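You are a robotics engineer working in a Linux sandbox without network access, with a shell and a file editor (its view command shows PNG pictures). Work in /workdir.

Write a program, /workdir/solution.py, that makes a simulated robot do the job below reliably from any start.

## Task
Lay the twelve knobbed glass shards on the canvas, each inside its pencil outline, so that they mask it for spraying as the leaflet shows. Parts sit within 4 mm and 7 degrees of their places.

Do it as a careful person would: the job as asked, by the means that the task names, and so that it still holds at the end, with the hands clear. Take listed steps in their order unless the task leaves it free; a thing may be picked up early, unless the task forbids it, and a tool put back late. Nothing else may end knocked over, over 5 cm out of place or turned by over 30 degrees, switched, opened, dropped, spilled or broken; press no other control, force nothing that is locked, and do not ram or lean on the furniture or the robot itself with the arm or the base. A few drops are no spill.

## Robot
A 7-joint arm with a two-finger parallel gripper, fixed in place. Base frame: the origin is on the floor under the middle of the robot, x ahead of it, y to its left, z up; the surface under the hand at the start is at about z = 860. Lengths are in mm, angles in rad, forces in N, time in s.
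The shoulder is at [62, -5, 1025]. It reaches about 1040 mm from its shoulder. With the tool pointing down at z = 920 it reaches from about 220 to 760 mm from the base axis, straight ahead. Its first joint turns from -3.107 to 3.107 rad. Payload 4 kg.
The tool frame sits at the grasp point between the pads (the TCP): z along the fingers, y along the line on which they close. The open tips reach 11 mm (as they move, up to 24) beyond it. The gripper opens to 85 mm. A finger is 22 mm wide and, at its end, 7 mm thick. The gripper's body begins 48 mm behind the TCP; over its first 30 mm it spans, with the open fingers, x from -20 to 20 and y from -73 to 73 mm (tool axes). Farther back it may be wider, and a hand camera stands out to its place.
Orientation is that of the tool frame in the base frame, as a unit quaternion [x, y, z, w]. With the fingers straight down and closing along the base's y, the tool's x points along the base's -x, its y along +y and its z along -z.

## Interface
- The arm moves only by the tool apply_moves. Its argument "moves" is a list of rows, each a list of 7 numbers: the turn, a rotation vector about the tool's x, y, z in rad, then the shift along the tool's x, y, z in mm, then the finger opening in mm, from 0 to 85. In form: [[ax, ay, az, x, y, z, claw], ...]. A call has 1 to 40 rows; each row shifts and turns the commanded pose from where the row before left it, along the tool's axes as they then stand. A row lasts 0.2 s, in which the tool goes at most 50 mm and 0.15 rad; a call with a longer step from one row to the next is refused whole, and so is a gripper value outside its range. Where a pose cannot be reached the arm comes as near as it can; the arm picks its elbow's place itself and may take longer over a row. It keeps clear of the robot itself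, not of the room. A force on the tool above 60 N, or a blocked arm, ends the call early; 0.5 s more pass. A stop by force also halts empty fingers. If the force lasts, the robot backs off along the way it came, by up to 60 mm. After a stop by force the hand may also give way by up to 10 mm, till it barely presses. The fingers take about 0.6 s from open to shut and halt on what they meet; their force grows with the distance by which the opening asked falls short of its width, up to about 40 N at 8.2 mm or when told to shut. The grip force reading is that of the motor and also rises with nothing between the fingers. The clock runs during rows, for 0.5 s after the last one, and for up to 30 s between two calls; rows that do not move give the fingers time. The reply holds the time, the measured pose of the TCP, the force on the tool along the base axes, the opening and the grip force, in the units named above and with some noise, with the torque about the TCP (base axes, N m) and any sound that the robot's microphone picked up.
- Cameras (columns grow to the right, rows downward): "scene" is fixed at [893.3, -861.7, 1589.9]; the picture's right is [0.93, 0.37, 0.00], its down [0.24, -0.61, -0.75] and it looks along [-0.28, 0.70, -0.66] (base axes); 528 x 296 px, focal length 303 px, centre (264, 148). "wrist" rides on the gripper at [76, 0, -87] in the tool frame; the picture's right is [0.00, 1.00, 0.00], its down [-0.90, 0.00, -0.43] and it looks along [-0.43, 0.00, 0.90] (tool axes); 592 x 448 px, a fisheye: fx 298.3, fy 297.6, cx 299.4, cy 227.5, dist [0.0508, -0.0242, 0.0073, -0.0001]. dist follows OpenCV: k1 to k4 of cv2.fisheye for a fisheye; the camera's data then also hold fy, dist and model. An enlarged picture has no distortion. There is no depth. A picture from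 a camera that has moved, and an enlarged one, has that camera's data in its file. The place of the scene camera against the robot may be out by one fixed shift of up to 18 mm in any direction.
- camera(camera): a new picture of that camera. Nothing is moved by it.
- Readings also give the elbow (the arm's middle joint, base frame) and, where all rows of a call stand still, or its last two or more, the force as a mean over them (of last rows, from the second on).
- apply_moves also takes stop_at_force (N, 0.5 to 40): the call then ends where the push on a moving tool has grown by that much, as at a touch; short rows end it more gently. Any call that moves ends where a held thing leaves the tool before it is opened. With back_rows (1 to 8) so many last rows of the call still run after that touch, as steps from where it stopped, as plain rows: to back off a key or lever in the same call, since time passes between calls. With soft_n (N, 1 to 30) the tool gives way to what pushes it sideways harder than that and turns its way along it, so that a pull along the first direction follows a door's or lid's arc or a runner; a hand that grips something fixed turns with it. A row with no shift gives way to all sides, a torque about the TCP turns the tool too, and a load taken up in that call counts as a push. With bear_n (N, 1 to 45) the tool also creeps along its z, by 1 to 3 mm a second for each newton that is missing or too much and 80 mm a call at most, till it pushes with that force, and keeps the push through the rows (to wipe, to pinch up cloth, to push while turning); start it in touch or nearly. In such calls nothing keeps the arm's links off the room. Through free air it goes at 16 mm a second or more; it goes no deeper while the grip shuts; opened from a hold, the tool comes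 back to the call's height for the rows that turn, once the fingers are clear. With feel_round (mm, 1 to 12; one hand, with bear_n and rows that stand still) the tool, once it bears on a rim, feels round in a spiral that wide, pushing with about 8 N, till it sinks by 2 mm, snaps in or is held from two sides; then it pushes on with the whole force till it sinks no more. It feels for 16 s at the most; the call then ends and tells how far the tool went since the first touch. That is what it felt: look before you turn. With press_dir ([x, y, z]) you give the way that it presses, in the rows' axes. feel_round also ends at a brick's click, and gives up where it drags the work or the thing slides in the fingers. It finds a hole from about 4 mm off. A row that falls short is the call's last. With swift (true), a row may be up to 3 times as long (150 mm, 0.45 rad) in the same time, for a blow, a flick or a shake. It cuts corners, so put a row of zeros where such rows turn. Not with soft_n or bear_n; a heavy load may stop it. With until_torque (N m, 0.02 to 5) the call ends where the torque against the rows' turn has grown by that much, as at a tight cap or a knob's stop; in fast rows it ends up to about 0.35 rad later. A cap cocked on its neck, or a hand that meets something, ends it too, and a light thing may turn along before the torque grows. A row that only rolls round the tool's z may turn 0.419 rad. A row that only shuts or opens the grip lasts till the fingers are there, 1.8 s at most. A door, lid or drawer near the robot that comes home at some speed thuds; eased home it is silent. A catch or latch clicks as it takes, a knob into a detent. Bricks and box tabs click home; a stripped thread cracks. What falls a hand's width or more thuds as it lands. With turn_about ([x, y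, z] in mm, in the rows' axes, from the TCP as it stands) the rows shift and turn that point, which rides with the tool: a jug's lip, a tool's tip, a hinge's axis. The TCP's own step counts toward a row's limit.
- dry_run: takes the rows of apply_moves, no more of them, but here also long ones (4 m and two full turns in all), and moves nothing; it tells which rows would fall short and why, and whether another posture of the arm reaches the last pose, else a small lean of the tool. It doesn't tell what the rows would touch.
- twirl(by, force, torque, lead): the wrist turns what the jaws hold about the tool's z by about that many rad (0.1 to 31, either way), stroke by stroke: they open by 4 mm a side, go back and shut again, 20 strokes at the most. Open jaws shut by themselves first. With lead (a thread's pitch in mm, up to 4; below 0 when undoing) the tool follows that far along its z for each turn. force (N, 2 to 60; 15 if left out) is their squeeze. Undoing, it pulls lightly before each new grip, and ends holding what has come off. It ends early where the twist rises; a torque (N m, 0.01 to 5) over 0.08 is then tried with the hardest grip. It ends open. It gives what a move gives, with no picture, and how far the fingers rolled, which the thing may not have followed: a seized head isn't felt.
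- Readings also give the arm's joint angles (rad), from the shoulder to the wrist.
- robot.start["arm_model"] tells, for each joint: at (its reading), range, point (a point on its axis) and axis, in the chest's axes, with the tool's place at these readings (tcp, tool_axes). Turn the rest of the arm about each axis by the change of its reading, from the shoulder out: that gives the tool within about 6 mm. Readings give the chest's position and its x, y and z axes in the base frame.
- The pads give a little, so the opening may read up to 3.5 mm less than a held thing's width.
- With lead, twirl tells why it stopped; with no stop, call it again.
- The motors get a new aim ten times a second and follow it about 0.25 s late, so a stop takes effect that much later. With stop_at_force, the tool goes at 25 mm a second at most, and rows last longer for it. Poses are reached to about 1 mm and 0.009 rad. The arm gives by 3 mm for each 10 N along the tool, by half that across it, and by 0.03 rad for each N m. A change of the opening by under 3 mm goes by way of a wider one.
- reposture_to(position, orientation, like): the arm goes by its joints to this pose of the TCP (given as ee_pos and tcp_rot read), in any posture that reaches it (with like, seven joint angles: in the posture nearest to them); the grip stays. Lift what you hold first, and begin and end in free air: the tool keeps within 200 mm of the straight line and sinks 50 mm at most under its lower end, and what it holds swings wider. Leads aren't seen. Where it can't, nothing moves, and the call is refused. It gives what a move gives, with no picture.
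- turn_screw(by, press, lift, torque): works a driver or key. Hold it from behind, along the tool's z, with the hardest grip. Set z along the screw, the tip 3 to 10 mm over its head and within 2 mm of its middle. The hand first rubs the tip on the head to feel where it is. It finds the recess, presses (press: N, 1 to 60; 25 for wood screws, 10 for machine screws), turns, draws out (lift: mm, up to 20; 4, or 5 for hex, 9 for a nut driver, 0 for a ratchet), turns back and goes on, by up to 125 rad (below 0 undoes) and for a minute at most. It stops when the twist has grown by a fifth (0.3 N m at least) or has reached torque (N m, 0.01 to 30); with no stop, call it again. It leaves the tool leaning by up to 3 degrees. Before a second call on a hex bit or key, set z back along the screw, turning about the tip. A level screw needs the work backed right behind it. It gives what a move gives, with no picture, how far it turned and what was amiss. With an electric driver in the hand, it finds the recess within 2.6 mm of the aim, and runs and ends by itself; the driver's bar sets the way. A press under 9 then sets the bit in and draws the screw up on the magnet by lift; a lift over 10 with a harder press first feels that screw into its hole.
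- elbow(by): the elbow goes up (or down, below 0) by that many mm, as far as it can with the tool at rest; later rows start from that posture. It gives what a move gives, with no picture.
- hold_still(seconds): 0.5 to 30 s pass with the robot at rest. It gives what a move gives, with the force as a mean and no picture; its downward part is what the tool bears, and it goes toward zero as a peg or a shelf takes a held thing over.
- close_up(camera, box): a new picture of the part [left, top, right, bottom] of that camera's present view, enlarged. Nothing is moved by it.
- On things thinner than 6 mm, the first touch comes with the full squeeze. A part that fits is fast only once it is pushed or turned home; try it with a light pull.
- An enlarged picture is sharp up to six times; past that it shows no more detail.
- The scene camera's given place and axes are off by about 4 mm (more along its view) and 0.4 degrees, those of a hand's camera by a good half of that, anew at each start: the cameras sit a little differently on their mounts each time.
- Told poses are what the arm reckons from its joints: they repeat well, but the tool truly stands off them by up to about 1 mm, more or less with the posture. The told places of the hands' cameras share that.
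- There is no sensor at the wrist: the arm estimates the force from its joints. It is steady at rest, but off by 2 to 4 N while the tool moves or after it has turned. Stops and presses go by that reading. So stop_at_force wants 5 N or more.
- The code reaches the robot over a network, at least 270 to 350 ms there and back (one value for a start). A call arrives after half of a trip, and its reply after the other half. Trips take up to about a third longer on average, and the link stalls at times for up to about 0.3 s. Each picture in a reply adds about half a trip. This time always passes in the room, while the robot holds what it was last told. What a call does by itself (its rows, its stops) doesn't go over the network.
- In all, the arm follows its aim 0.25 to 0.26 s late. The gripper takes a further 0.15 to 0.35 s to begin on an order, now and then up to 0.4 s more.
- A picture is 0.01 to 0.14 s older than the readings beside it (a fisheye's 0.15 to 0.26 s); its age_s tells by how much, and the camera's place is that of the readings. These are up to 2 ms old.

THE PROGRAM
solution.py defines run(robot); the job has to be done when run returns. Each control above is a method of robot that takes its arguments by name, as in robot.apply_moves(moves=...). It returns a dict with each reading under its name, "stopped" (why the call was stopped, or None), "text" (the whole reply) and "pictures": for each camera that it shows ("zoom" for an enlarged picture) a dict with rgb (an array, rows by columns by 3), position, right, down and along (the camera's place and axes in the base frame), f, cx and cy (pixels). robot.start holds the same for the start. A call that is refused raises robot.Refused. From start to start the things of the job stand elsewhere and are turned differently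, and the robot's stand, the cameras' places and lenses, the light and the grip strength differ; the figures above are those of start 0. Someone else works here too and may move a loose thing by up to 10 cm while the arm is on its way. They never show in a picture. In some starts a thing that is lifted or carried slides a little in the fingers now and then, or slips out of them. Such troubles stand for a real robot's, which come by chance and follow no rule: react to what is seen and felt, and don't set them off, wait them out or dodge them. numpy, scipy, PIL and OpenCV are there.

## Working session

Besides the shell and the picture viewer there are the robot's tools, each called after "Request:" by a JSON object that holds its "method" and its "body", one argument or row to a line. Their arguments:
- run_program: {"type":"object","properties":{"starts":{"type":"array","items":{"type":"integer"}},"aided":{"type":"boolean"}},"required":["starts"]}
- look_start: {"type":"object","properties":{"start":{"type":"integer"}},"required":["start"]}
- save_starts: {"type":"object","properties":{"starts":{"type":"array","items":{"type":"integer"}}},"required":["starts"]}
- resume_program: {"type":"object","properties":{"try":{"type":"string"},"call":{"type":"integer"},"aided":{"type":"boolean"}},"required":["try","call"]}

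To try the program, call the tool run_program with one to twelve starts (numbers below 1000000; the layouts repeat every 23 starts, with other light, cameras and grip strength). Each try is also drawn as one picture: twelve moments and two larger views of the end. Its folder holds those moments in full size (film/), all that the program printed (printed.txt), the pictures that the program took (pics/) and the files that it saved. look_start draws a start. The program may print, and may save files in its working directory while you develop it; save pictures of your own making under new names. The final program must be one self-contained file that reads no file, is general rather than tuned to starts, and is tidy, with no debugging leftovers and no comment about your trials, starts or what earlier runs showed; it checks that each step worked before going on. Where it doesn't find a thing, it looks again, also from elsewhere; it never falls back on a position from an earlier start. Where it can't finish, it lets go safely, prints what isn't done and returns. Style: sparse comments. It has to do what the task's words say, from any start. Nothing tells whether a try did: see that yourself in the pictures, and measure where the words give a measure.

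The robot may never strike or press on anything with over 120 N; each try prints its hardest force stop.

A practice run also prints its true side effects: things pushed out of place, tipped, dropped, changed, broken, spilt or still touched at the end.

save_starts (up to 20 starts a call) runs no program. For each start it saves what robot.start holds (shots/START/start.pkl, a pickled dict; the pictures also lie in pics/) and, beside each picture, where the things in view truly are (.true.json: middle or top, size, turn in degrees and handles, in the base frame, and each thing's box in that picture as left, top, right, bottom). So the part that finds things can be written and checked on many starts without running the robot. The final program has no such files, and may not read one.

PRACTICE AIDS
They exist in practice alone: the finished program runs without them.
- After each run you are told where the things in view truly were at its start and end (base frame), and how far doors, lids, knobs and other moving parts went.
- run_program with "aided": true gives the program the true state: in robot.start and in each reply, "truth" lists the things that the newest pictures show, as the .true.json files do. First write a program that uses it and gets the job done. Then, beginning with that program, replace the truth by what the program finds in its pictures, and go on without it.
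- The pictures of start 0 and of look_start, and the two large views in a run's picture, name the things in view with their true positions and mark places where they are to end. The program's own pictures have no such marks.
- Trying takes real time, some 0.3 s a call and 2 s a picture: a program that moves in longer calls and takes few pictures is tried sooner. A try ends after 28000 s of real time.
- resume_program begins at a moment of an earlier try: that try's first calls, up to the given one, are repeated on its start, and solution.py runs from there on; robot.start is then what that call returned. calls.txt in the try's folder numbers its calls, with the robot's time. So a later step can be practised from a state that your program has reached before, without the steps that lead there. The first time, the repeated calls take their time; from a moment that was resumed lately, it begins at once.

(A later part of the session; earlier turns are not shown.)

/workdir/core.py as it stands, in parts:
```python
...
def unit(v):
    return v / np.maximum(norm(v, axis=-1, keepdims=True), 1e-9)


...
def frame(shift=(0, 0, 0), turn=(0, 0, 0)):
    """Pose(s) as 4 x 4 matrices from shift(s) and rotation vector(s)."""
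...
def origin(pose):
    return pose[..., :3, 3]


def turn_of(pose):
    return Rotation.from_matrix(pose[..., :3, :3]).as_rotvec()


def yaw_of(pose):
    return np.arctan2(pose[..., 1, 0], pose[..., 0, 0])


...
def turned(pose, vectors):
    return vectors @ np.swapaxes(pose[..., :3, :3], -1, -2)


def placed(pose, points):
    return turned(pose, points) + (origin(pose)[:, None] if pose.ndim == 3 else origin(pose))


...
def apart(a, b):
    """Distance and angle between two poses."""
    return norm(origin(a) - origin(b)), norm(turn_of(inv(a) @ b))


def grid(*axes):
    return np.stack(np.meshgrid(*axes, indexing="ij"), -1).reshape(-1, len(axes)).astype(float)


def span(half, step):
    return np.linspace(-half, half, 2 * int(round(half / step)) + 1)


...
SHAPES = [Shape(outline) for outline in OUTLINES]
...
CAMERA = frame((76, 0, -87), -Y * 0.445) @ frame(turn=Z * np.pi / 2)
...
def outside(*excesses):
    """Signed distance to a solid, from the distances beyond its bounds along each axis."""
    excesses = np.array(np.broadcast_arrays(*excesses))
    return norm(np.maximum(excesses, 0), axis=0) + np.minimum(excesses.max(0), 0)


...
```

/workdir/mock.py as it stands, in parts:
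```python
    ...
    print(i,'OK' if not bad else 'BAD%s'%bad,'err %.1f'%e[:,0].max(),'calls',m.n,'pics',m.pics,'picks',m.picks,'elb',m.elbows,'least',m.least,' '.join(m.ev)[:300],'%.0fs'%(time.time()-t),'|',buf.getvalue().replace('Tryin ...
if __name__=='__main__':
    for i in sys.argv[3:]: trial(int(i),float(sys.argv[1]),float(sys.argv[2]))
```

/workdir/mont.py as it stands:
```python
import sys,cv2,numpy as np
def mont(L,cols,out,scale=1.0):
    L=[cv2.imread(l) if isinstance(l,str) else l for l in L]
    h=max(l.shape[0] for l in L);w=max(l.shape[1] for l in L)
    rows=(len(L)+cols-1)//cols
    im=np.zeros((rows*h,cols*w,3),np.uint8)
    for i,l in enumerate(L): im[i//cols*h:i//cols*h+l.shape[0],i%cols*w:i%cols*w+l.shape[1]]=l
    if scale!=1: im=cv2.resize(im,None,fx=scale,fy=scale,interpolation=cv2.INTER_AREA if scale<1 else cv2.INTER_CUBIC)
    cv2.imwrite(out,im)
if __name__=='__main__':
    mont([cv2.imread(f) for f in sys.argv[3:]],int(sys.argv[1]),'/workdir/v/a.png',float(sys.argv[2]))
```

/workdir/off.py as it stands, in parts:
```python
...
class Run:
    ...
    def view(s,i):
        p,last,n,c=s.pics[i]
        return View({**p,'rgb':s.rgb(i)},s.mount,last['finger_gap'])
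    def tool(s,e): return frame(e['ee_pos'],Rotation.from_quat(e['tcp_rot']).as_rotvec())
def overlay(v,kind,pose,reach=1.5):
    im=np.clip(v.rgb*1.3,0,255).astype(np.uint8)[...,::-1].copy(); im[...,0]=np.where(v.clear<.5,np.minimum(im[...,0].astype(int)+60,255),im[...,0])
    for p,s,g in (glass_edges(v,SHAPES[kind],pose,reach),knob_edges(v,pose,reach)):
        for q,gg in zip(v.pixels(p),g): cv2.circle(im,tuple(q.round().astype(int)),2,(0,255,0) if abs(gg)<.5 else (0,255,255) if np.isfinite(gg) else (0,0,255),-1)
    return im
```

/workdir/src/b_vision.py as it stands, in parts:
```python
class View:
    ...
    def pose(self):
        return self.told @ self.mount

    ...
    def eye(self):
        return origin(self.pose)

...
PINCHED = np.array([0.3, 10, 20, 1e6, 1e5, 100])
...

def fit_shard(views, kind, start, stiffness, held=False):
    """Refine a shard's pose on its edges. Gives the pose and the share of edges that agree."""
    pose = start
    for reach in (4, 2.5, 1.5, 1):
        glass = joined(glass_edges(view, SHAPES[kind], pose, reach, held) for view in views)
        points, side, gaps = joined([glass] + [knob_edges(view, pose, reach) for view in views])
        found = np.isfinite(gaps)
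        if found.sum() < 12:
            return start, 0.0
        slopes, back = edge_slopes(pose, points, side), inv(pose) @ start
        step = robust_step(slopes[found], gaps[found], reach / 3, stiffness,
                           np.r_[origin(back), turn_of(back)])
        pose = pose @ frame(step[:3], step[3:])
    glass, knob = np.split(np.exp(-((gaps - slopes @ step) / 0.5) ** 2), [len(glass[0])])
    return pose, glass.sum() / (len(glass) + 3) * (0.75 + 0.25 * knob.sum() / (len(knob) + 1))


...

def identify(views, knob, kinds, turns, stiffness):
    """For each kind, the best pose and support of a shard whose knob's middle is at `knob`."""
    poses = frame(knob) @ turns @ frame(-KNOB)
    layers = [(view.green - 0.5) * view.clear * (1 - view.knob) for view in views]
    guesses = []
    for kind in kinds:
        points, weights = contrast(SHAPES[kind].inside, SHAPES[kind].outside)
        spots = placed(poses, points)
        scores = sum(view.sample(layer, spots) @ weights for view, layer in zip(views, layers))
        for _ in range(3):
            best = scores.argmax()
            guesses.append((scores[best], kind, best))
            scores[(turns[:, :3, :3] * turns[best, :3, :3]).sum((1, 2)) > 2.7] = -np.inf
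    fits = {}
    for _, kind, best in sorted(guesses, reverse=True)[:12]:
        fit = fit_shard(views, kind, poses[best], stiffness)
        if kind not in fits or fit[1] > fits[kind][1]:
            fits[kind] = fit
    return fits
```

```bash
cd /workdir && cat > t2.py <<'E'
from off import *
rows=[]
for d in sorted(glob.glob('runs/009*')+glob.glob('runs/010*')):
    r=Run(os.path.basename(d))
    for n,ids,a,res in r.fits:
        if n=='fit_held':
            p,last,call,c=r.pics[ids[0]]
            told=frame(p['position']); told[:3,:3]=Rotation.from_matrix(np.column_stack([p[k] for k in ('right','down','along')])).as_matrix()
            rel=inv(r.tool(last))@told@inv(CAMERA)
            mv=apart(a[1],res[0])
            rows.append((os.path.basename(d),call,a[0],*origin(rel),*turn_of(rel)*1000,mv[0],np.degrees(mv[1]),res[1]))
A=np.array([x[3:] for x in rows]); print(np.percentile(A,[0,1,5,50,95,99,100],axis=0))
for x in rows:
    if x[-3]>1.8 or x[-2]>4: print(x[:3],np.array(x[3:]))
r=Run('010_start1001')
print(r.log[303][2]['text'][:600]); print(r.log[302][2]['text'][:900]); print(r.log[303][2].keys())
E
python3 t2.py
```

```text
[[ -1.9  -1.5  -1.2  -4.8  -3.7 -13.    0.    0.    0.4]
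 [ -1.5  -1.3  -1.   -2.7  -2.8  -2.3   0.    0.    0.4]
 [ -1.3  -1.1  -0.7  -2.   -1.7  -1.9   0.1   0.    0.5]
 [ -0.1   0.1  -0.3  -0.    0.1  -0.1   0.3   0.2   0.7]
 [  0.8   1.1   0.2   1.8   2.2   1.6   1.2   1.6   0.9]
 [  1.    1.3   0.4   2.6   3.3   2.4   4.7  10.6   0.9]
 [  1.3   1.6   1.2   3.7   5.5   3.5   6.7  12.5   0.9]]
('009_start46', 222, 8) [-1.3  0.6 -0.4 -2.6  0.4  0.5  5.2  0.4  0.7]
('009_start47', 238, 8) [ 0.9  0.9  0.   0.5  0.8 -1.1  4.7  0.5  0.7]
('009_start47', 279, 10) [ 0.8 -0.2 -0.5 -0.3 -0.1 -0.4  6.7 11.9  0.6]
('009_start50', 234, 8) [-1.1  0.8 -0.4  1.9 -1.7  1.3  4.3 12.5  0.6]
('009_start50', 236, 8) [-0.8  0.6 -0.6  1.  -1.  -0.1  3.1 11.   0.7]
('009_start52', 143, 4) [-0.5  1.5 -0.4 -1.3 -1.8  0.2  6.2  0.8  0.7]
('009_start52', 146, 4) [-0.4  1.1 -0.4  0.6 -0.9  0.9  4.8 11.9  0.7]
('009_start55', 266, 8) [-0.5 -0.7 -0.4 -0.1  0.2  0.9  4.6  0.9  0.7]
('009_start59', 49, 0) [ 0.5  0.4 -0.1  1.7  0.2 -1.   2.   1.9  0.8]
('009_start59', 230, 7) [-1.4  0.3 -0.2 -0.9  2.   0.5  2.   6.8  0.6]
('009_start62', 250, 10) [-0.6  0.6 -0.2 -1.   0.7  2.   1.9  1.2  0.6]
('010_start1001', 191, 6) [-0.  -1.  -0.6 -0.1  0.5 -1.3  1.3  4.3  0.7]
('010_start1001', 230, 7) [ 0.5  0.2 -0.3  0.2 -1.7  0.1  2.9  2.1  0.5]
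('010_start1001', 304, 10) [ 0.1 -0.9 -0.3 -0.4  0.  -1.6  3.5  1.3  0.5]
('010_start1001', 306, 10) [-0.1 -0.8 -0.2 -0.7 -1.  -0.5  3.4 11.1  0.7]
('010_start1001', 308, 10) [-0.  -1.  -0.  -2.2 -0.8 -0.1  6.3  1.   0.7]
('010_start1001', 311, 10) [-0.3 -0.8 -0.4 -0.5  0.9 -1.3  1.3 11.6  0.7]
('010_start2002', 202, 7) [ 0.5 -0.9 -0.3  0.7  0.2  0.9  5.6  9.6  0.6]
('010_start2002', 240, 8) [ 0.3  0.1  0.2 -0.5 -1.   0.3  0.8 10.6  0.7]
('010_start2002', 280, 10) [ 0.4 -0.3 -0.4 -0.5  0.7 -0.7  1.  11.   0.7]
('010_start3003', 251, 9) [ 0.4  0.7  0.1 -0.1 -1.4  0.2  0.3 11.6  0.7]
('010_start61', 204, 7) [-0.3 -0.7 -0.4 -0.  -0.7 -0.4  5.1 10.9  0.7]
('010_start61', 282, 10) [ 0.1 -0.4 -0.1 -1.1 -1.3 -0.3  6.  11.8  0.7]
('010_start63', 263, 10) [ 0.3  0.7 -0.2 -0.5 -0.8 -0.3  5.8  0.1  0.7]
('010_start65', 248, 8) [ 0.8  0.2  0.4  0.3  0.2 -1.9  5.3  0.5  0.7]
('010_start67', 172, 6) [-0.5 -1.2  0.   0.4 -0.8  1.3  2.3  0.4  0.6]
('010_start67', 312, 11) [-0.2 -1.  -0.4  0.5 -1.9 -0.   0.7  4.4  0.7]
('010_start67', 316, 11) [-0.3 -1.3 -0.8  0.6 -1.2 -0.5  3.2  0.8  0.7]
1.71 times; it has an f, cx and cy of its own
time: 580.4
ee_pos: [632.9, -87.7, 963.1]
tcp_rot: [0.904, -0.421, 0.067, 0.033]
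force: [-0.3, -0.8, 0.6]
mean force: [-0.17, -0.97, 0.76]
ft_torque: [0.07, 0.08, 0.12]
finger_gap: 16.3
grip_force: 33.2
joint angles: [-0.255, 0.649, -0.293, 1.246, 0.312, 1.183, -0.949]
elbow: [304.1, -69.1, 1360.9]
joints allow a turn about the tool's z of: [2.967, -4.538]
chest position: [0.1, 0.1, 1024.7]
chest axes: [[1.0, 0.0, 0.0], [0.0, 1.0, 0.0], [0.0, 0.0, 1.0]]
dict_keys(['stopped', 'text', '1.71 times; it has an f, cx and cy of its own', 'pictures'])
```

```bash
cd /workdir && cat > t3.py <<'E'
from off import *
rows=[]
for d in sorted(glob.glob('runs/009*')+glob.glob('runs/010*')):
    r=Run(os.path.basename(d)); prev=None
    for n,ids,a,res in r.fits:
        if n=='fit_held' and prev[0]!='fit_held':
            p,last,call,c=r.pics[ids[0]]
            T=r.tool(last)
            sh=T[:3,:3].T@(origin(res[0])-origin(a[1])); tu=np.degrees(T[:3,:3].T@turn_of(res[0]@inv(a[1])))
            # closing call
            k=call-1
            while not (r.log[k-1][0]=='apply_moves' and r.log[k-1][2]['finger_gap']>25): k-=1
            e0,e1=r.log[k-1][2],r.log[k][2]
            T1=r.tool(e1)
            src=prev[3][0]
            rows.append((os.path.basename(d)[9:],call,a[0],origin(src)[:2].round(),sh,tu,round(float(res[1]),2),'hold',origin(inv(T)@a[1]),'gap',e1['finger_gap'],last['finger_gap'],'F',e0['force'],e1['force']))
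        prev=(n,ids,a,res)
for x in rows:
    if x[2]==10 or norm(x[4])>1.5: print(*x)
A=np.array([np.r_[x[4],x[5]] for x in rows]); print(np.percentile(A,[0,1,5,25,50,75,95,99,100],axis=0))
E
python3 t3.py
```

```text
46 222 8 [ 574. -513.] [-1.9  0.1  4.9] [ 0.  -0.4 -0.1] 0.71 hold [-5.7  0.2 28.1] gap 16.4 16.4 F [0.6, -0.2, -1.3] [0.9, -0.2, -0.6]
46 260 10 [ 485. -520.] [-0.3  0.  -0.1] [-0.   0.   0.1] 0.66 hold [-2.8  1.  27.9] gap 16.4 16.4 F [0.1, 0.2, 2.0] [0.5, 0.2, 2.6]
47 238 8 [ 575. -513.] [-1.5 -0.1  4.5] [ 0.   0.5 -0.1] 0.7 hold [-3.7  0.3 29.5] gap 16.3 16.3 F [0.4, -0.4, -0.8] [0.1, -1.0, -0.6]
47 279 10 [ 487. -521.] [-5.3 -0.2  4.1] [ 1.2 11.8  0.7] 0.61 hold [-2.   0.  28.9] gap 16.3 16.3 F [-0.1, -1.0, 1.0] [-0.1, 0.4, 2.1]
47 296 10 [639. -93.] [-0.5  0.2 -0. ] [-0.   0.   0.3] 0.76 hold [ 0.6  0.5 26.5] gap 16.3 16.3 F [-0.5, 0.2, -0.5] [-0.6, 0.1, -0.3]
48 297 10 [ 516. -519.] [-0.3  0.1 -0. ] [ 0. -0. -0.] 0.56 hold [-3.7  0.4 27.3] gap 16.3 16.3 F [-0.6, 0.7, 0.9] [-0.6, 0.2, 0.9]
50 273 10 [ 485. -521.] [-0.6 -0.1 -0.1] [ 0.2  0.  -1.1] 0.62 hold [-2.   1.5 27.7] gap 16.4 16.4 F [1.0, -0.7, 3.1] [0.8, 0.0, 2.7]
51 275 10 [ 485. -520.] [-0.   0.1 -0. ] [-0.   0.   0.2] 0.67 hold [-3.   0.7 27.8] gap 16.6 16.6 F [0.6, 0.4, 0.4] [0.8, 0.8, 0.7]
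52 284 10 [ 486. -521.] [-0.3  0.1 -0.1] [-0.1  0.   0.5] 0.61 hold [-1.4  0.8 28.5] gap 16.4 16.4 F [0.7, 0.0, -0.2] [0.7, 0.0, -0.1]
53 278 10 [ 486. -521.] [-0.3  0.  -0.1] [ 0.   0.  -0.1] 0.7 hold [-2.4  0.8 28.6] gap 16.3 16.3 F [-0.7, 1.0, 0.0] [0.7, 0.0, 0.8]
54 248 10 [ 486. -420.] [-0.3 -0.   0. ] [ 0.  -0.  -0.1] 0.77 hold [ 1.   0.1 26.6] gap 16.4 16.4 F [0.8, 0.3, 2.8] [1.2, 0.1, 2.6]
55 266 8 [ 583. -510.] [-1.8 -0.   4.2] [ 0.1  0.9 -0.2] 0.7 hold [-4.6 -1.3 28.8] gap 16.5 16.5 F [-0.2, 0.2, -0.7] [-1.0, 0.4, -0.4]
55 304 10 [ 494. -512.] [-1.1  0.1 -0.2] [-0.   0.   0.1] 0.65 hold [-3.9 -0.7 28.3] gap 16.5 16.5 F [0.5, -0.1, 1.2] [-0.2, -1.1, 1.0]
56 259 10 [ 486. -418.] [-0.1 -0.1  0. ] [ 0.  0. -0.] 0.7 hold [-0.1 -0.8 26.6] gap 16.3 16.3 F [2.2, -1.2, 1.0] [2.3, -0.4, 0.7]
59 49 0 [368. 151.] [ 0.6 -0.  -2. ] [-0.  -1.5 -1.2] 0.76 hold [ 1.2  0.3 27.1] gap 16.5 16.5 F [-0.7, -0.5, 0.9] [-0.1, -0.5, 1.8]
59 230 7 [ 359. -406.] [-2.   0.2 -0. ] [-0.   0.  -6.8] 0.56 hold [-1.3  0.3 25.8] gap 16.5 16.5 F [0.3, -0.1, -0.3] [0.0, 0.1, -0.6]
59 297 10 [ 485. -521.] [-0.4  0.  -0.1] [-0.  0.  0.] 0.72 hold [-2.1  1.2 28.4] gap 16.5 16.5 F [1.1, -0.1, 1.0] [1.0, -0.2, 0.7]
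62 250 10 [ 485. -520.] [-1.9 -0.  -0.3] [-0.2  0.   1.2] 0.6 hold [-2.6  0.9 28.2] gap 16.3 16.3 F [0.6, -0.1, -0.3] [0.5, -0.1, 0.5]
1001 230 7 [ 485. -410.] [-2.9 -0.1 -0. ] [-0.   0.   2.1] 0.54 hold [ 0.2  0.3 26.4] gap 16.3 16.3 F [-0.1, -0.7, 0.8] [-0.9, 0.4, 0.7]
1001 285 9 [471. 244.] [-1.5  0.  -0. ] [-0.   0.   0.5] 0.55 hold [ 0.1 -0.4 26.3] gap 16.3 16.3 F [0.2, 2.0, 0.3] [-1.1, 1.8, 0.5]
1001 304 10 [ 486. -520.] [-3.4 -0.  -0.6] [-0.2 -0.   1.3] 0.5 hold [-2.3 -0.5 28.6] gap 16.3 16.3 F [0.1, -0.6, 0.3] [-0.2, -1.3, 1.3]
1001 329 10 [639. -94.] [-0.2 -0.1  0. ] [ 0.  -0.  -0.2] 0.83 hold [ 1.  -0.5 26.7] gap 16.3 16.3 F [-0.3, 1.1, 1.1] [0.9, 0.8, 0.2]
2002 278 10 [ 486. -520.] [-0.2  0.1 -0. ] [-0.1  0.   0.5] 0.63 hold [-1.5 -0.4 28.3] gap 16.4 16.4 F [1.4, 0.3, 0.0] [1.5, -0.4, 0.3]
2002 297 10 [635. -89.] [-0.1  0.1 -0. ] [ 0.   0.  -0.3] 0.81 hold [-0.1  0.1 27.2] gap 16.4 16.4 F [0.9, -0.4, 1.6] [1.4, -0.4, 0.9]
3003 287 10 [ 485. -521.] [-0.2 -0.  -0. ] [ 0.   0.  -0.2] 0.69 hold [-2.1  0.8 28.2] gap 16.5 16.5 F [0.0, -0.5, 0.2] [0.2, -0.1, 0.2]
4004 264 10 [ 485. -519.] [-0.4  0.1 -0. ] [-0.  -0.   0.4] 0.71 hold [-1.5  0.1 27.2] gap 16.5 16.5 F [-0.1, 0.1, 1.0] [-0.3, 0.6, 1.7]
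49 259 10 [ 487. -520.] [-0.7  0.1 -0.1] [-0.   0.   0.3] 0.69 hold [-3.5  0.  27.3] gap 16.4 16.4 F [-2.6, -1.0, 0.5] [-1.0, -0.2, 1.1]
60 250 10 [ 499. -515.] [0.1 0.1 0. ] [ 0. -0. -0.] 0.69 hold [-1.8  0.1 28.7] gap 16.3 16.3 F [-1.6, -1.8, 0.1] [-1.9, -1.4, -0.2]
61 204 7 [ 649. -470.] [-1.6 -0.   4.9] [-0.2 10.9  0.3] 0.75 hold [-9.6 -0.5 27.8] gap 16.4 16.4 F [1.5, 0.3, -0.5] [1.2, -0.3, 0.2]
61 282 10 [ 487. -520.] [-4.3 -0.   4.1] [-0.  11.8  0. ] 0.72 hold [-2.4 -0.7 28.1] gap 16.4 16.4 F [-1.3, -1.2, -0.2] [-1.4, -0.7, 0.2]
61 304 10 [637. -92.] [ 0.4  0.1 -0. ] [-0.  0.  0.] 0.81 hold [-0.4 -0.3 26.1] gap 16.4 16.4 F [0.0, 0.1, -0.3] [0.3, -1.2, -0.4]
63 261 10 [ 486. -470.] [-0.3  0.1 -0. ] [0.  0.  0.2] 0.73 hold [ 0.4  0.3 26.7] gap 16.6 16.6 F [0.0, 2.5, 1.9] [0.7, 1.9, 2.6]
63 278 10 [637. -40.] [ 0.2 -0.1  0. ] [ 0.  -0.   0.3] 0.78 hold [-0.1  0.4 26.8] gap 16.6 16.6 F [-0.2, 0.3, -0.4] [0.0, 0.7, -1.4]
64 284 10 [ 487. -521.] [-0.1  0.1 -0. ] [-0.   0.   0.3] 0.69 hold [-2.  -0.1 27. ] gap 16.4 16.4 F [-0.4, 0.8, 1.0] [-0.5, 1.3, 0.5]
65 248 8 [ 623. -474.] [-0.5  0.1  5.3] [ 0.1 -0.4 -0.2] 0.7 hold [-3.7 -0.3 29.2] gap 16.5 16.5 F [0.5, -0.2, -0.7] [0.6, 0.2, 0.7]
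65 290 10 [ 487. -520.] [-0.6  0.1 -0.1] [-0.   0.   0.2] 0.65 hold [-1.6 -0.9 27.9] gap 16.5 16.5 F [0.1, 0.8, 1.8] [0.3, 0.7, 1.6]
66 68 1 [352. 235.] [-0.8  0.   1.6] [-0.   0.1  0.3] 0.82 hold [ 1.1  0.  26.8] gap 16.3 16.3 F [-0.2, 0.8, -1.4] [-0.1, 1.1, -1.1]
66 259 10 [ 453. -524.] [-0.1 -0.  -0. ] [ 0.   0.  -0.1] 0.67 hold [ 0.7 -0.1 26.7] gap 16.3 16.3 F [0.0, 0.9, 0.0] [-0.2, 0.6, 0.0]
67 172 6 [ 692. -404.] [2.  0.1 1.2] [-0.2  0.   0.4] 0.59 hold [-8.7 -0.9 29.1] gap 16.3 16.3 F [-0.8, 0.6, -0.3] [-0.7, 0.3, -0.8]
67 288 10 [ 486. -518.] [-1.7  0.  -0.3] [-0.2  0.   1.3] 0.5 hold [-3.1 -0.6 27.1] gap 16.3 16.3 F [1.4, 0.4, -0.5] [1.3, 0.7, -0.1]
[[-5.3 -0.4 -2.  -1.4 -1.5 -6.8]
 [-2.8 -0.3 -0.7 -0.5 -0.  -1.9]
 [-1.1 -0.2 -0.3 -0.2 -0.  -1.2]
 [-0.5 -0.  -0.  -0.  -0.  -0.4]
 [-0.2  0.  -0.   0.   0.  -0. ]
 [ 0.1  0.1  0.   0.   0.   0.2]
 [ 0.5  0.2  0.3  0.4  0.   1. ]
 [ 1.   0.4  4.5  1.   9.4  1.7]
 [ 2.   0.4  5.3  1.5 11.8  2.4]]
```

```bash
cd /workdir && cat > t4.py <<'E'
from off import *
for name,call in (('009_start47',279),('010_start1001',304),('010_start61',282),('009_start62',250),('010_start67',288),('009_start46',260),('009_start51',275),('010_start3003',287)):
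    r=Run(name)
    f=[x for x in r.fits if x[0]=='fit_held' and r.pics[x[1][0]][2]==call][0]
    hold=inv(r.tool(r.pics[f[1][0]][1]))@f[2][1]
    name_,kw,e=r.log[call-2]; T=r.tool(r.log[call-3][2])
    out=[]
    pts=np.vstack([SHAPES[10].points*s for s in (1,.8,.6,.4,.2)])-Z*4
    print(name,len(kw['moves']),'start',origin(T),'yaw',np.degrees(yaw_of(T)).round(),'end yaw',np.degrees(yaw_of(r.tool(e))).round(), 't',e['time']-r.log[call-3][2]['time'], r.log[call-3][2]['joint angles'], e['joint angles'])
    for row in kw['moves']:
        T=T@frame(row[3:6],row[:3]); P_=placed(T@hold,pts)
        ds=[]
        for k in range(10):
            x,y,z=placed(inv(r.canvas@SHAPES[k].home),P_).T
            ds.append(outside(np.hypot(x,y)-8,abs(z-10)-10).min())
        out.append('%d:%.0f'%(np.argmin(ds),min(ds)))
    print('  ',out)
E
python3 t4.py; ls runs/010_start1001/film | head -20
```

```text
009_start47 20 start [ 485.  -519.9  934.3] yaw -13.0 end yaw -50.0 t 4.900000000000091 [-1.087, 0.934, -0.463, 0.822, 0.3, 1.326, 0.532] [-0.243, 0.642, -0.271, 1.262, 0.298, 1.168, -0.941]
   ['0:246', '0:227', '0:208', '0:186', '0:162', '0:135', '0:107', '6:75', '6:41', '6:16', '6:12', '6:12', '6:12', '9:12', '9:12', '9:12', '9:12', '9:18', '9:18', '9:18']
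010_start1001 20 start [ 484.1 -519.7  934.5] yaw -13.0 end yaw -50.0 t 4.899999999999977 [-1.101, 0.93, -0.496, 0.843, 0.333, 1.312, 0.513] [-0.255, 0.649, -0.293, 1.246, 0.312, 1.183, -0.949]
   ['0:246', '0:228', '0:208', '0:187', '0:163', '0:136', '0:107', '6:75', '6:41', '6:15', '6:12', '6:12', '6:12', '9:12', '9:12', '9:12', '9:12', '9:17', '9:17', '9:17']
010_start61 20 start [ 484.3 -520.1  933.8] yaw -13.0 end yaw -50.0 t 4.800000000000068 [-0.824, 0.904, 0.295, 0.824, -0.333, 1.354, 0.824] [0.171, 0.665, 0.511, 1.258, -0.244, 1.178, -0.56]
   ['0:246', '0:227', '0:208', '0:186', '0:162', '0:135', '0:107', '6:75', '6:41', '6:16', '6:12', '6:12', '6:12', '9:13', '9:12', '9:12', '9:12', '9:17', '9:17', '9:17']
009_start62 20 start [ 483.9 -520.2  933.9] yaw -14.0 end yaw -50.0 t 4.800000000000011 [-1.016, 0.906, -0.243, 0.831, 0.113, 1.309, 0.611] [-0.12, 0.623, -0.04, 1.272, 0.141, 1.133, -0.841]
   ['0:247', '0:229', '0:209', '0:188', '0:164', '0:137', '0:109', '6:75', '6:40', '6:15', '6:12', '6:12', '6:12', '9:13', '9:12', '9:12', '9:12', '9:18', '9:18', '9:18']
010_start67 20 start [ 484.7 -519.8  933.3] yaw -14.0 end yaw -50.0 t 4.899999999999977 [-1.051, 0.923, -0.368, 0.82, 0.234, 1.325, 0.557] [-0.199, 0.644, -0.187, 1.246, 0.234, 1.175, -0.901]
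   ['0:247', '0:229', '0:209', '0:188', '0:164', '0:137', '0:108', '6:76', '6:41', '6:15', '6:12', '6:12', '6:12', '9:13', '9:12', '9:12', '9:12', '9:17', '9:17', '9:17']
009_start46 20 start [ 484.5 -519.2  933.3] yaw -14.0 end yaw -50.0 t 4.899999999999977 [-0.972, 0.89, -0.129, 0.848, 0.026, 1.293, 0.648] [-0.066, 0.627, 0.054, 1.269, 0.077, 1.14, -0.794]
   ['0:246', '0:228', '0:209', '0:187', '0:163', '0:136', '0:108', '6:75', '6:41', '6:15', '6:12', '6:12', '6:12', '9:12', '9:12', '9:12', '9:12', '9:18', '9:18', '9:18']
009_start51 20 start [ 484.4 -520.2  934.8] yaw -13.0 end yaw -50.0 t 4.800000000000011 [-0.862, 0.897, 0.183, 0.824, -0.239, 1.337, 0.778] [0.126, 0.646, 0.41, 1.278, -0.168, 1.141, -0.614]
   ['0:247', '0:229', '0:209', '0:188', '0:164', '0:137', '0:108', '6:76', '6:41', '6:16', '6:12', '6:12', '6:12', '9:12', '9:12', '9:12', '9:12', '9:18', '9:18', '9:18']
010_start3003 20 start [ 485.1 -520.3  933.9] yaw -14.0 end yaw -50.0 t 4.899999999999977 [-0.963, 0.897, -0.106, 0.829, 0.005, 1.309, 0.66] [-0.051, 0.627, 0.084, 1.274, 0.059, 1.131, -0.782]
   ['0:246', '0:228', '0:209', '0:187', '0:163', '0:136', '0:108', '6:75', '6:41', '6:15', '6:12', '6:12', '6:12', '9:13', '9:12', '9:12', '9:12', '9:18', '9:18', '9:18']
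00_0s.png
01_43s.png
02_76s.png
03_108s.png
04_139s.png
05_181s.png
06_241s.png
07_299s.png
08_375s.png
09_465s.png
10_580s.png
11_691s.png
```

```bash
cd /workdir && cat > t1.py <<'E'
from off import *
ims=[]
for name,call in (('009_start47',279),('010_start1001',304),('010_start3003',287)):
    r=Run(name)
    i=[i for i,x in enumerate(r.fits) if x[0]=='fit_held' and r.pics[x[1][0]][2]==call][0]
    n,ids,a,res=r.fits[i-1]; ims.append(overlay(r.view(ids[0]),a[0],res[0]))
    n,ids,a,res=r.fits[i]; v=r.view(ids[0]); ims.append(overlay(v,a[0],a[1]))
    rel=inv(v.pose)@a[1]
    n,ids,a,res=r.fits[i+1]; v=r.view(ids[0]); ims.append(overlay(v,a[0],v.pose@rel))
mont(ims,3,'v/a.png',1)
E
python3 t1.py
```

```text
(no output)
```

View /workdir/v/a.png

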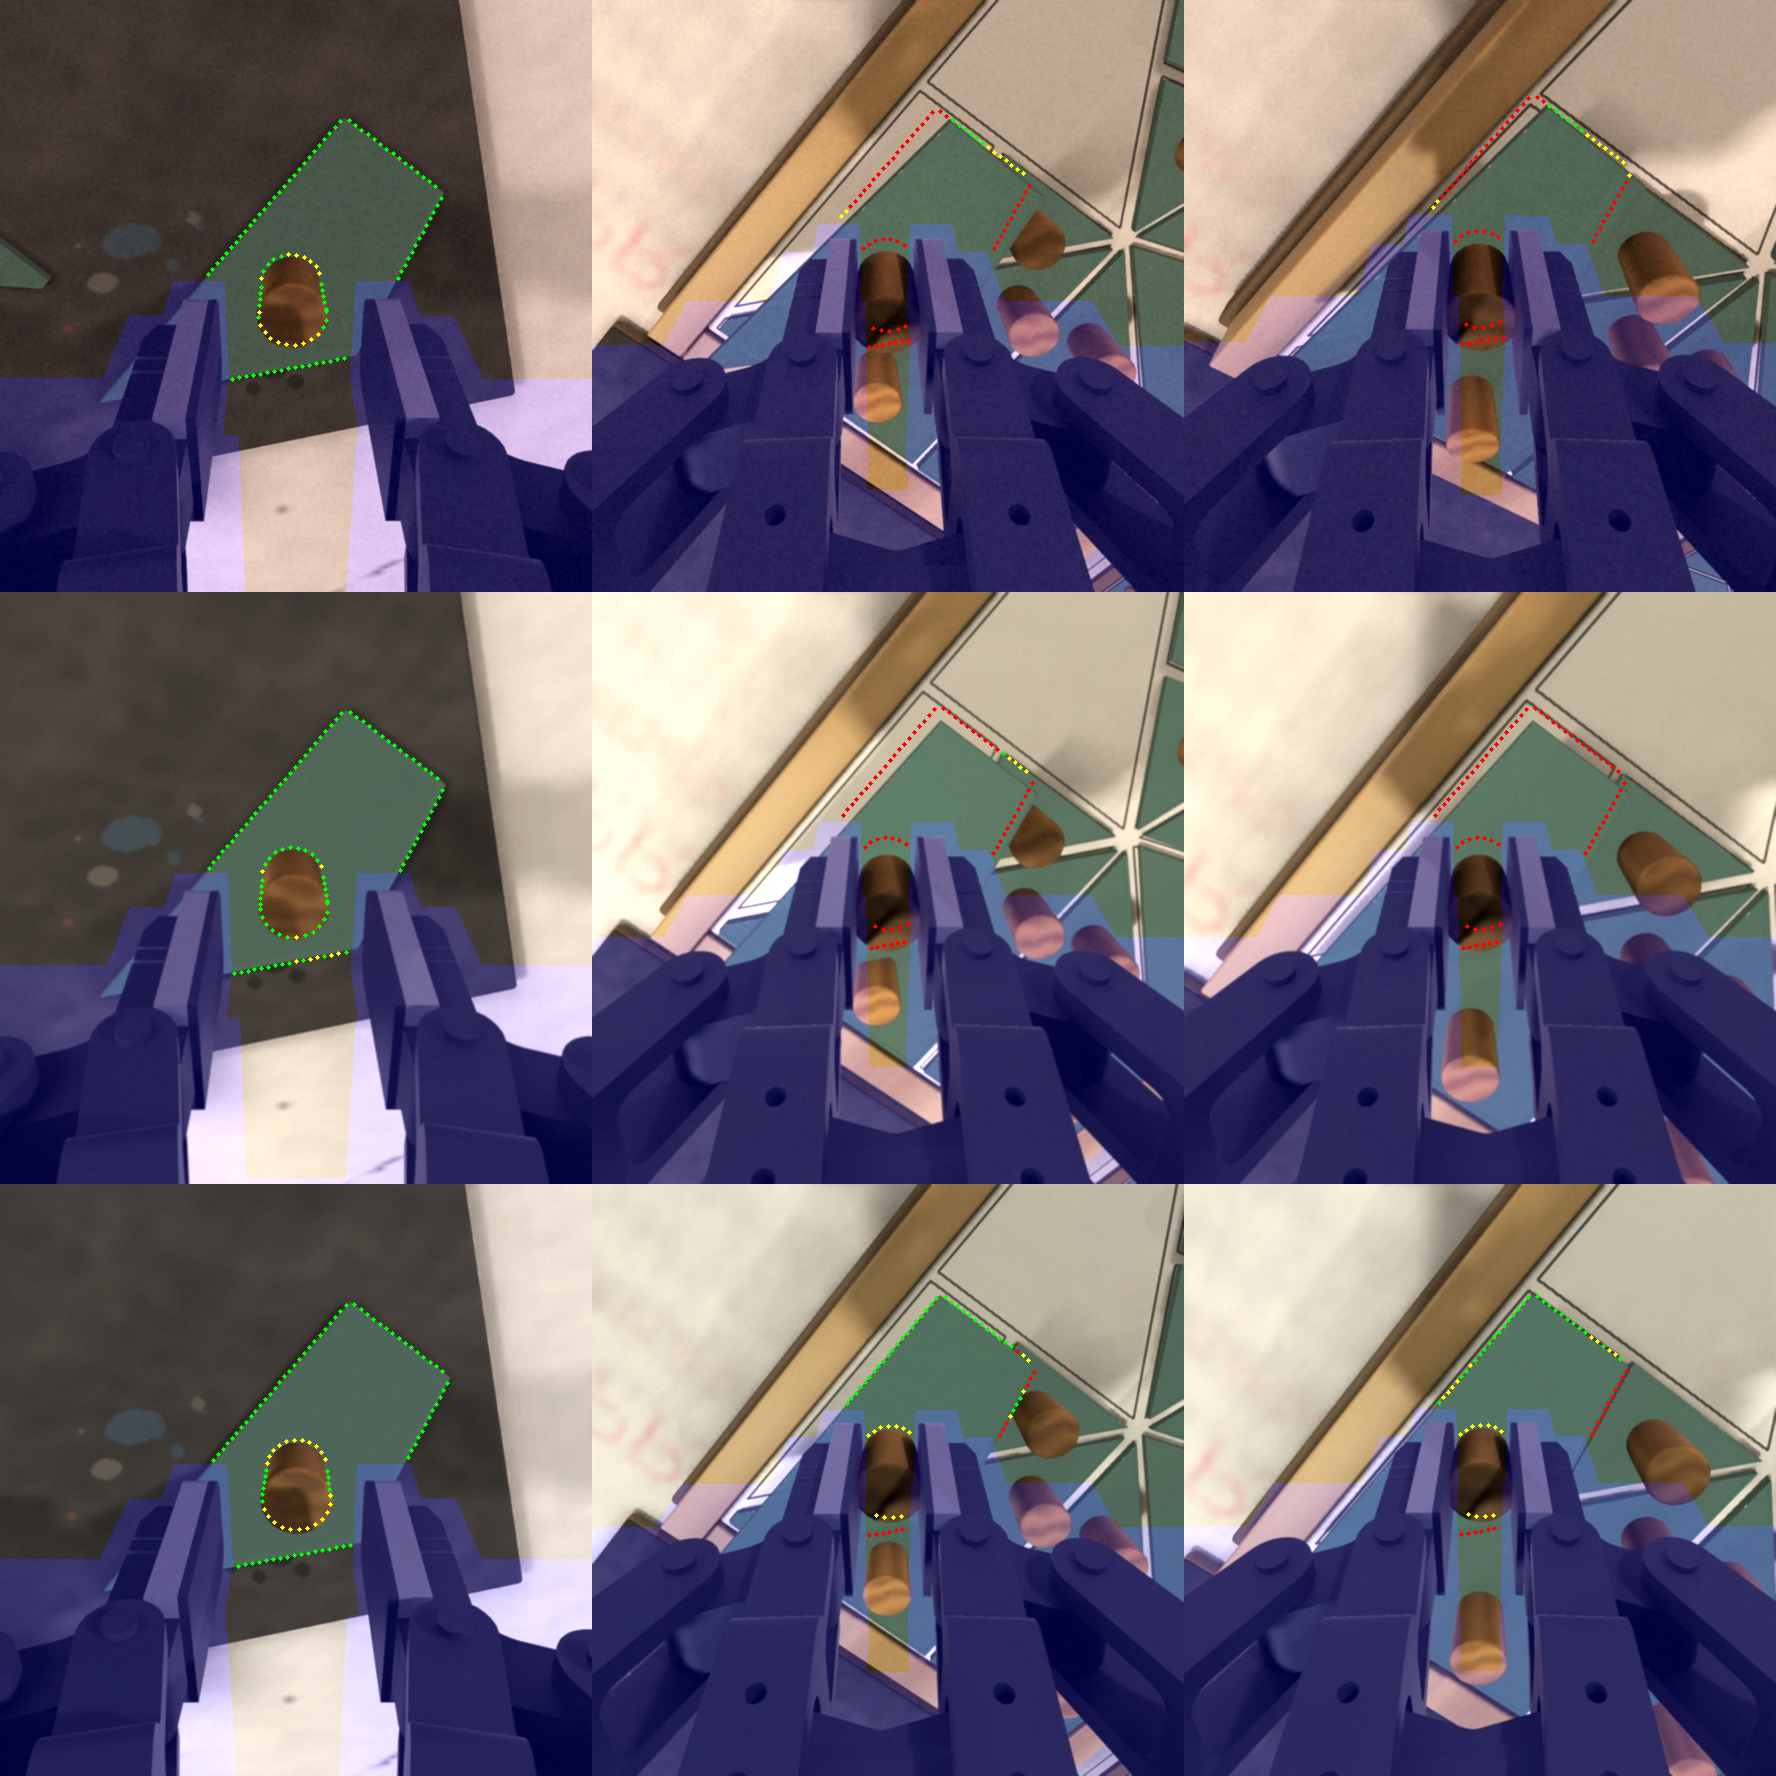

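```bash
cd /workdir && nproc && cat > t5.py <<'E'
from off import *
from multiprocessing import Pool
cv2.setNumThreads(1)
def fit_new(view, kind, start, pinch, a=0.02,b=0.5):
    pinch = unit(turned(inv(start), pinch) * (1, 1, 0))
    axes = np.kron(np.eye(2), [np.cross(pinch, Z), pinch, Z])
    best, merit = (start,0), 0.15
    for ahead, spin in grid(span(5, 5), span(0.3, 0.15)):
        guess = start @ frame(ahead * axes[0, :3], spin * Z)
        pose, support = fit_shard([view], kind, guess, axes.T * PINCHED @ axes)
        distance, angle = apart(start, pose)
        if support - a * distance - b*angle > merit:
            best, merit = (pose,support), support - a * distance - b*angle
    return best
def mis(k,p,q): return norm((placed(p,SHAPES[k].corners)-placed(q,SHAPES[k].corners))[:,:2],axis=1).max()
def one(d):
    r=Run(os.path.basename(d)); out=[]; i=0
    while i<len(r.fits):
        if r.fits[i][0]!='fit_held': i+=1; continue
        j=i
        while r.fits[j][0]=='fit_held': j+=1
        k=r.fits[i][2][0]; m=j; after=None
        while after is None and m<j+4:
            n,ids,a,res=r.fits[m]; m+=1
            if n=='fit_shard' and res[1]>.3: after=res[0]
            if n=='identify' and k in res and res[k][1]>.5: after=res[k][0]
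        vs=[r.view(r.fits[x][1][0]) for x in range(i,j)]
        rel=inv(vs[0].pose)@r.fits[i][2][1]; L=vs[-1].pose
        old=[mis(k,L@inv(v.pose)@r.fits[x][3][0],after) for x,v in zip(range(i,j),vs)]
        new=[];sup=[]; prior=mis(k,L@rel,after)
        for x,v in zip(range(i,j),vs):
            T=r.tool(r.pics[r.fits[x][1][0]][1])
            p,s=fit_new(v,k,v.pose@rel,T[:3,1]); rel=inv(v.pose)@p; new.append(mis(k,L@rel,after)); sup.append(s)
        out.append((os.path.basename(d)[9:],r.fits[i][1][0],k,prior,old,new,sup,mis(k,after,r.canvas@SHAPES[k].home)))
        i=j
    return out
if __name__=='__main__':
    R=sum(Pool().map(one,sorted(glob.glob('runs/009*')+glob.glob('runs/010*'))),[])
    q=[50,75,90,95,99,100]; np.set_printoptions(precision=2)
    print(len(R)); print('prior',np.percentile([x[3] for x in R],q))
    for nm,c in (('old',4),('new',5)):
        for i in (0,1,-1): print(nm,i,np.percentile([x[c][i] for x in R],q))
    print('final',np.percentile([x[7] for x in R],q)); print('sup',np.percentile(np.concatenate([x[6] for x in R]),[0,1,5,50]))
    for x in R:
        if max(x[5])>2.2 or x[3]>2.8: print(x[:3],round(x[3],1),np.array(x[4]),np.array(x[5]),np.array(x[6]))
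E
OMP_NUM_THREADS=1 OPENBLAS_NUM_THREADS=1 timeout 570 python3 t5.py
```

```text
2
314
prior [0.86 1.23 1.66 2.39 4.47 6.53]
old 0 [0.84 1.33 1.84 2.28 4.82 8.91]
old 1 [0.84 1.24 1.83 2.22 6.61 8.19]
old -1 [ 0.72  1.08  1.6   2.    5.72 14.55]
new 0 [0.81 1.29 1.82 2.31 4.05 7.1 ]
new 1 [0.82 1.31 1.78 2.25 4.   6.97]
new -1 [0.75 1.11 1.71 2.09 4.09 6.1 ]
final [  0.84   1.4    2.03   2.65 343.34 407.65]
sup [0.24 0.31 0.39 0.65]
('46', 34, 2) 1.2 [2.26 1.62 1.26] [2.26 1.29 0.81] [0.24 0.52 0.73]
('47', 91, 10) 3.6 [8.91 8.19 8.76] [4.29 4.1  3.95] [0.29 0.31 0.26]
('48', 44, 3) 1.9 [2.52 2.19 1.81] [2.46 2.31 2.19] [0.64 0.83 0.8 ]
('48', 51, 4) 1.3 [2.53 2.61 2.46] [2.53 2.51 1.58] [0.49 0.56 0.68]
('50', 41, 2) 0.8 [0.99 2.71 1.41] [0.99 2.14 2.26] [0.49 0.6  0.58]
('50', 84, 8) 2.6 [2.6  6.86 0.75 0.88] [2.6  2.29 1.1  1.39] [0.52 0.44 0.57 0.62]
('50', 99, 10) 0.6 [1.35 1.17 1.67] [0.98 0.85 2.31] [0.51 0.38 0.48]
('51', 99, 10) 1.0 [0.83 0.67 1.04] [0.83 2.33 0.54] [0.5  0.4  0.67]
('52', 48, 4) 1.5 [2.3  2.1  1.17 3.14 6.04] [2.3  2.31 1.98 0.78 1.38] [0.48 0.53 0.53 0.51 0.68]
('53', 80, 7) 1.4 [2.25 1.53 1.92] [2.25 2.23 2.46] [0.62 0.57 0.63]
('54', 20, 0) 2.9 [1.64 1.05 1.08] [1.   1.37 1.08] [0.76 0.83 0.72]
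('55', 41, 2) 1.9 [2.09 2.33 1.94] [2.09 2.41 2.03] [0.45 0.79 0.72]
('59', 84, 7) 4.8 [2.14 2.27 1.93] [2.61 2.15 1.93] [0.5  0.69 0.69]
('59', 98, 9) 0.8 [0.52 1.28 1.09] [0.52 1.46 2.61] [0.71 0.51 0.3 ]
('62', 69, 7) 1.6 [2.3  2.02 1.43] [2.3  1.78 1.72] [0.28 0.68 0.81]
('1001', 71, 6) 4.5 [3.91 0.77 0.59] [3.94 0.82 0.8 ] [0.68 0.5  0.64]
('1001', 79, 7) 3.3 [2.05 1.36 1.35] [1.9  1.9  1.83] [0.6  0.6  0.62]
('1001', 85, 7) 1.9 [2.72 2.78 2.32] [2.96 2.74 2.25] [0.44 0.67 0.61]
('1001', 105, 9) 0.9 [2.38 2.56 1.99] [2.38 2.39 2.04] [0.46 0.74 0.6 ]
('1001', 112, 10) 4.3 [ 6.87  7.84 13.73 16.68 14.55] [7.1  6.97 6.51 6.2  6.1 ] [0.44 0.43 0.28 0.44 0.32]
('2002', 69, 7) 4.4 [4.95 4.95 3.54 3.34 3.35] [4.99 4.94 3.57 3.31 5.23] [0.5  0.61 0.51 0.5  0.49]
('2002', 84, 8) 2.6 [1.88 1.86 1.82] [2.33 2.24 4.11] [0.33 0.38 0.33]
('2002', 91, 9) 0.7 [2.01 1.36 2.62] [2.01 1.9  3.15] [0.59 0.47 0.45]
('2002', 98, 10) 3.8 [3.93 4.31 3.56] [3.85 3.33 3.66] [0.5  0.3  0.31]
('3003', 92, 9) 1.8 [2.37 1.76 2.01] [2.37 1.1  2.33] [0.46 0.51 0.33]
('61', 75, 7) 4.5 [3.3  3.06 2.97] [4.07 2.43 3.78] [0.47 0.47 0.42]
('61', 102, 10) 2.9 [7.06 8.02 9.15 9.13] [3.36 4.14 4.44 4.31] [0.32 0.25 0.27 0.25]
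('66', 62, 6) 1.4 [1.47 2.42 2.09] [1.5  2.33 1.94] [0.79 0.6  0.76]
('67', 62, 6) 1.3 [2.5  2.92 3.43] [2.74 2.86 3.4 ] [0.53 0.45 0.56]
('67', 103, 10) 1.9 [1.4  0.62 2.31 0.52] [1.05 0.94 3.39 1.86] [0.4  0.4  0.38 0.37]
('67', 112, 11) 6.5 [1.44 1.43 1.19 0.54] [1.42 1.38 0.77 1.43] [0.5  0.45 0.43 0.68]
```

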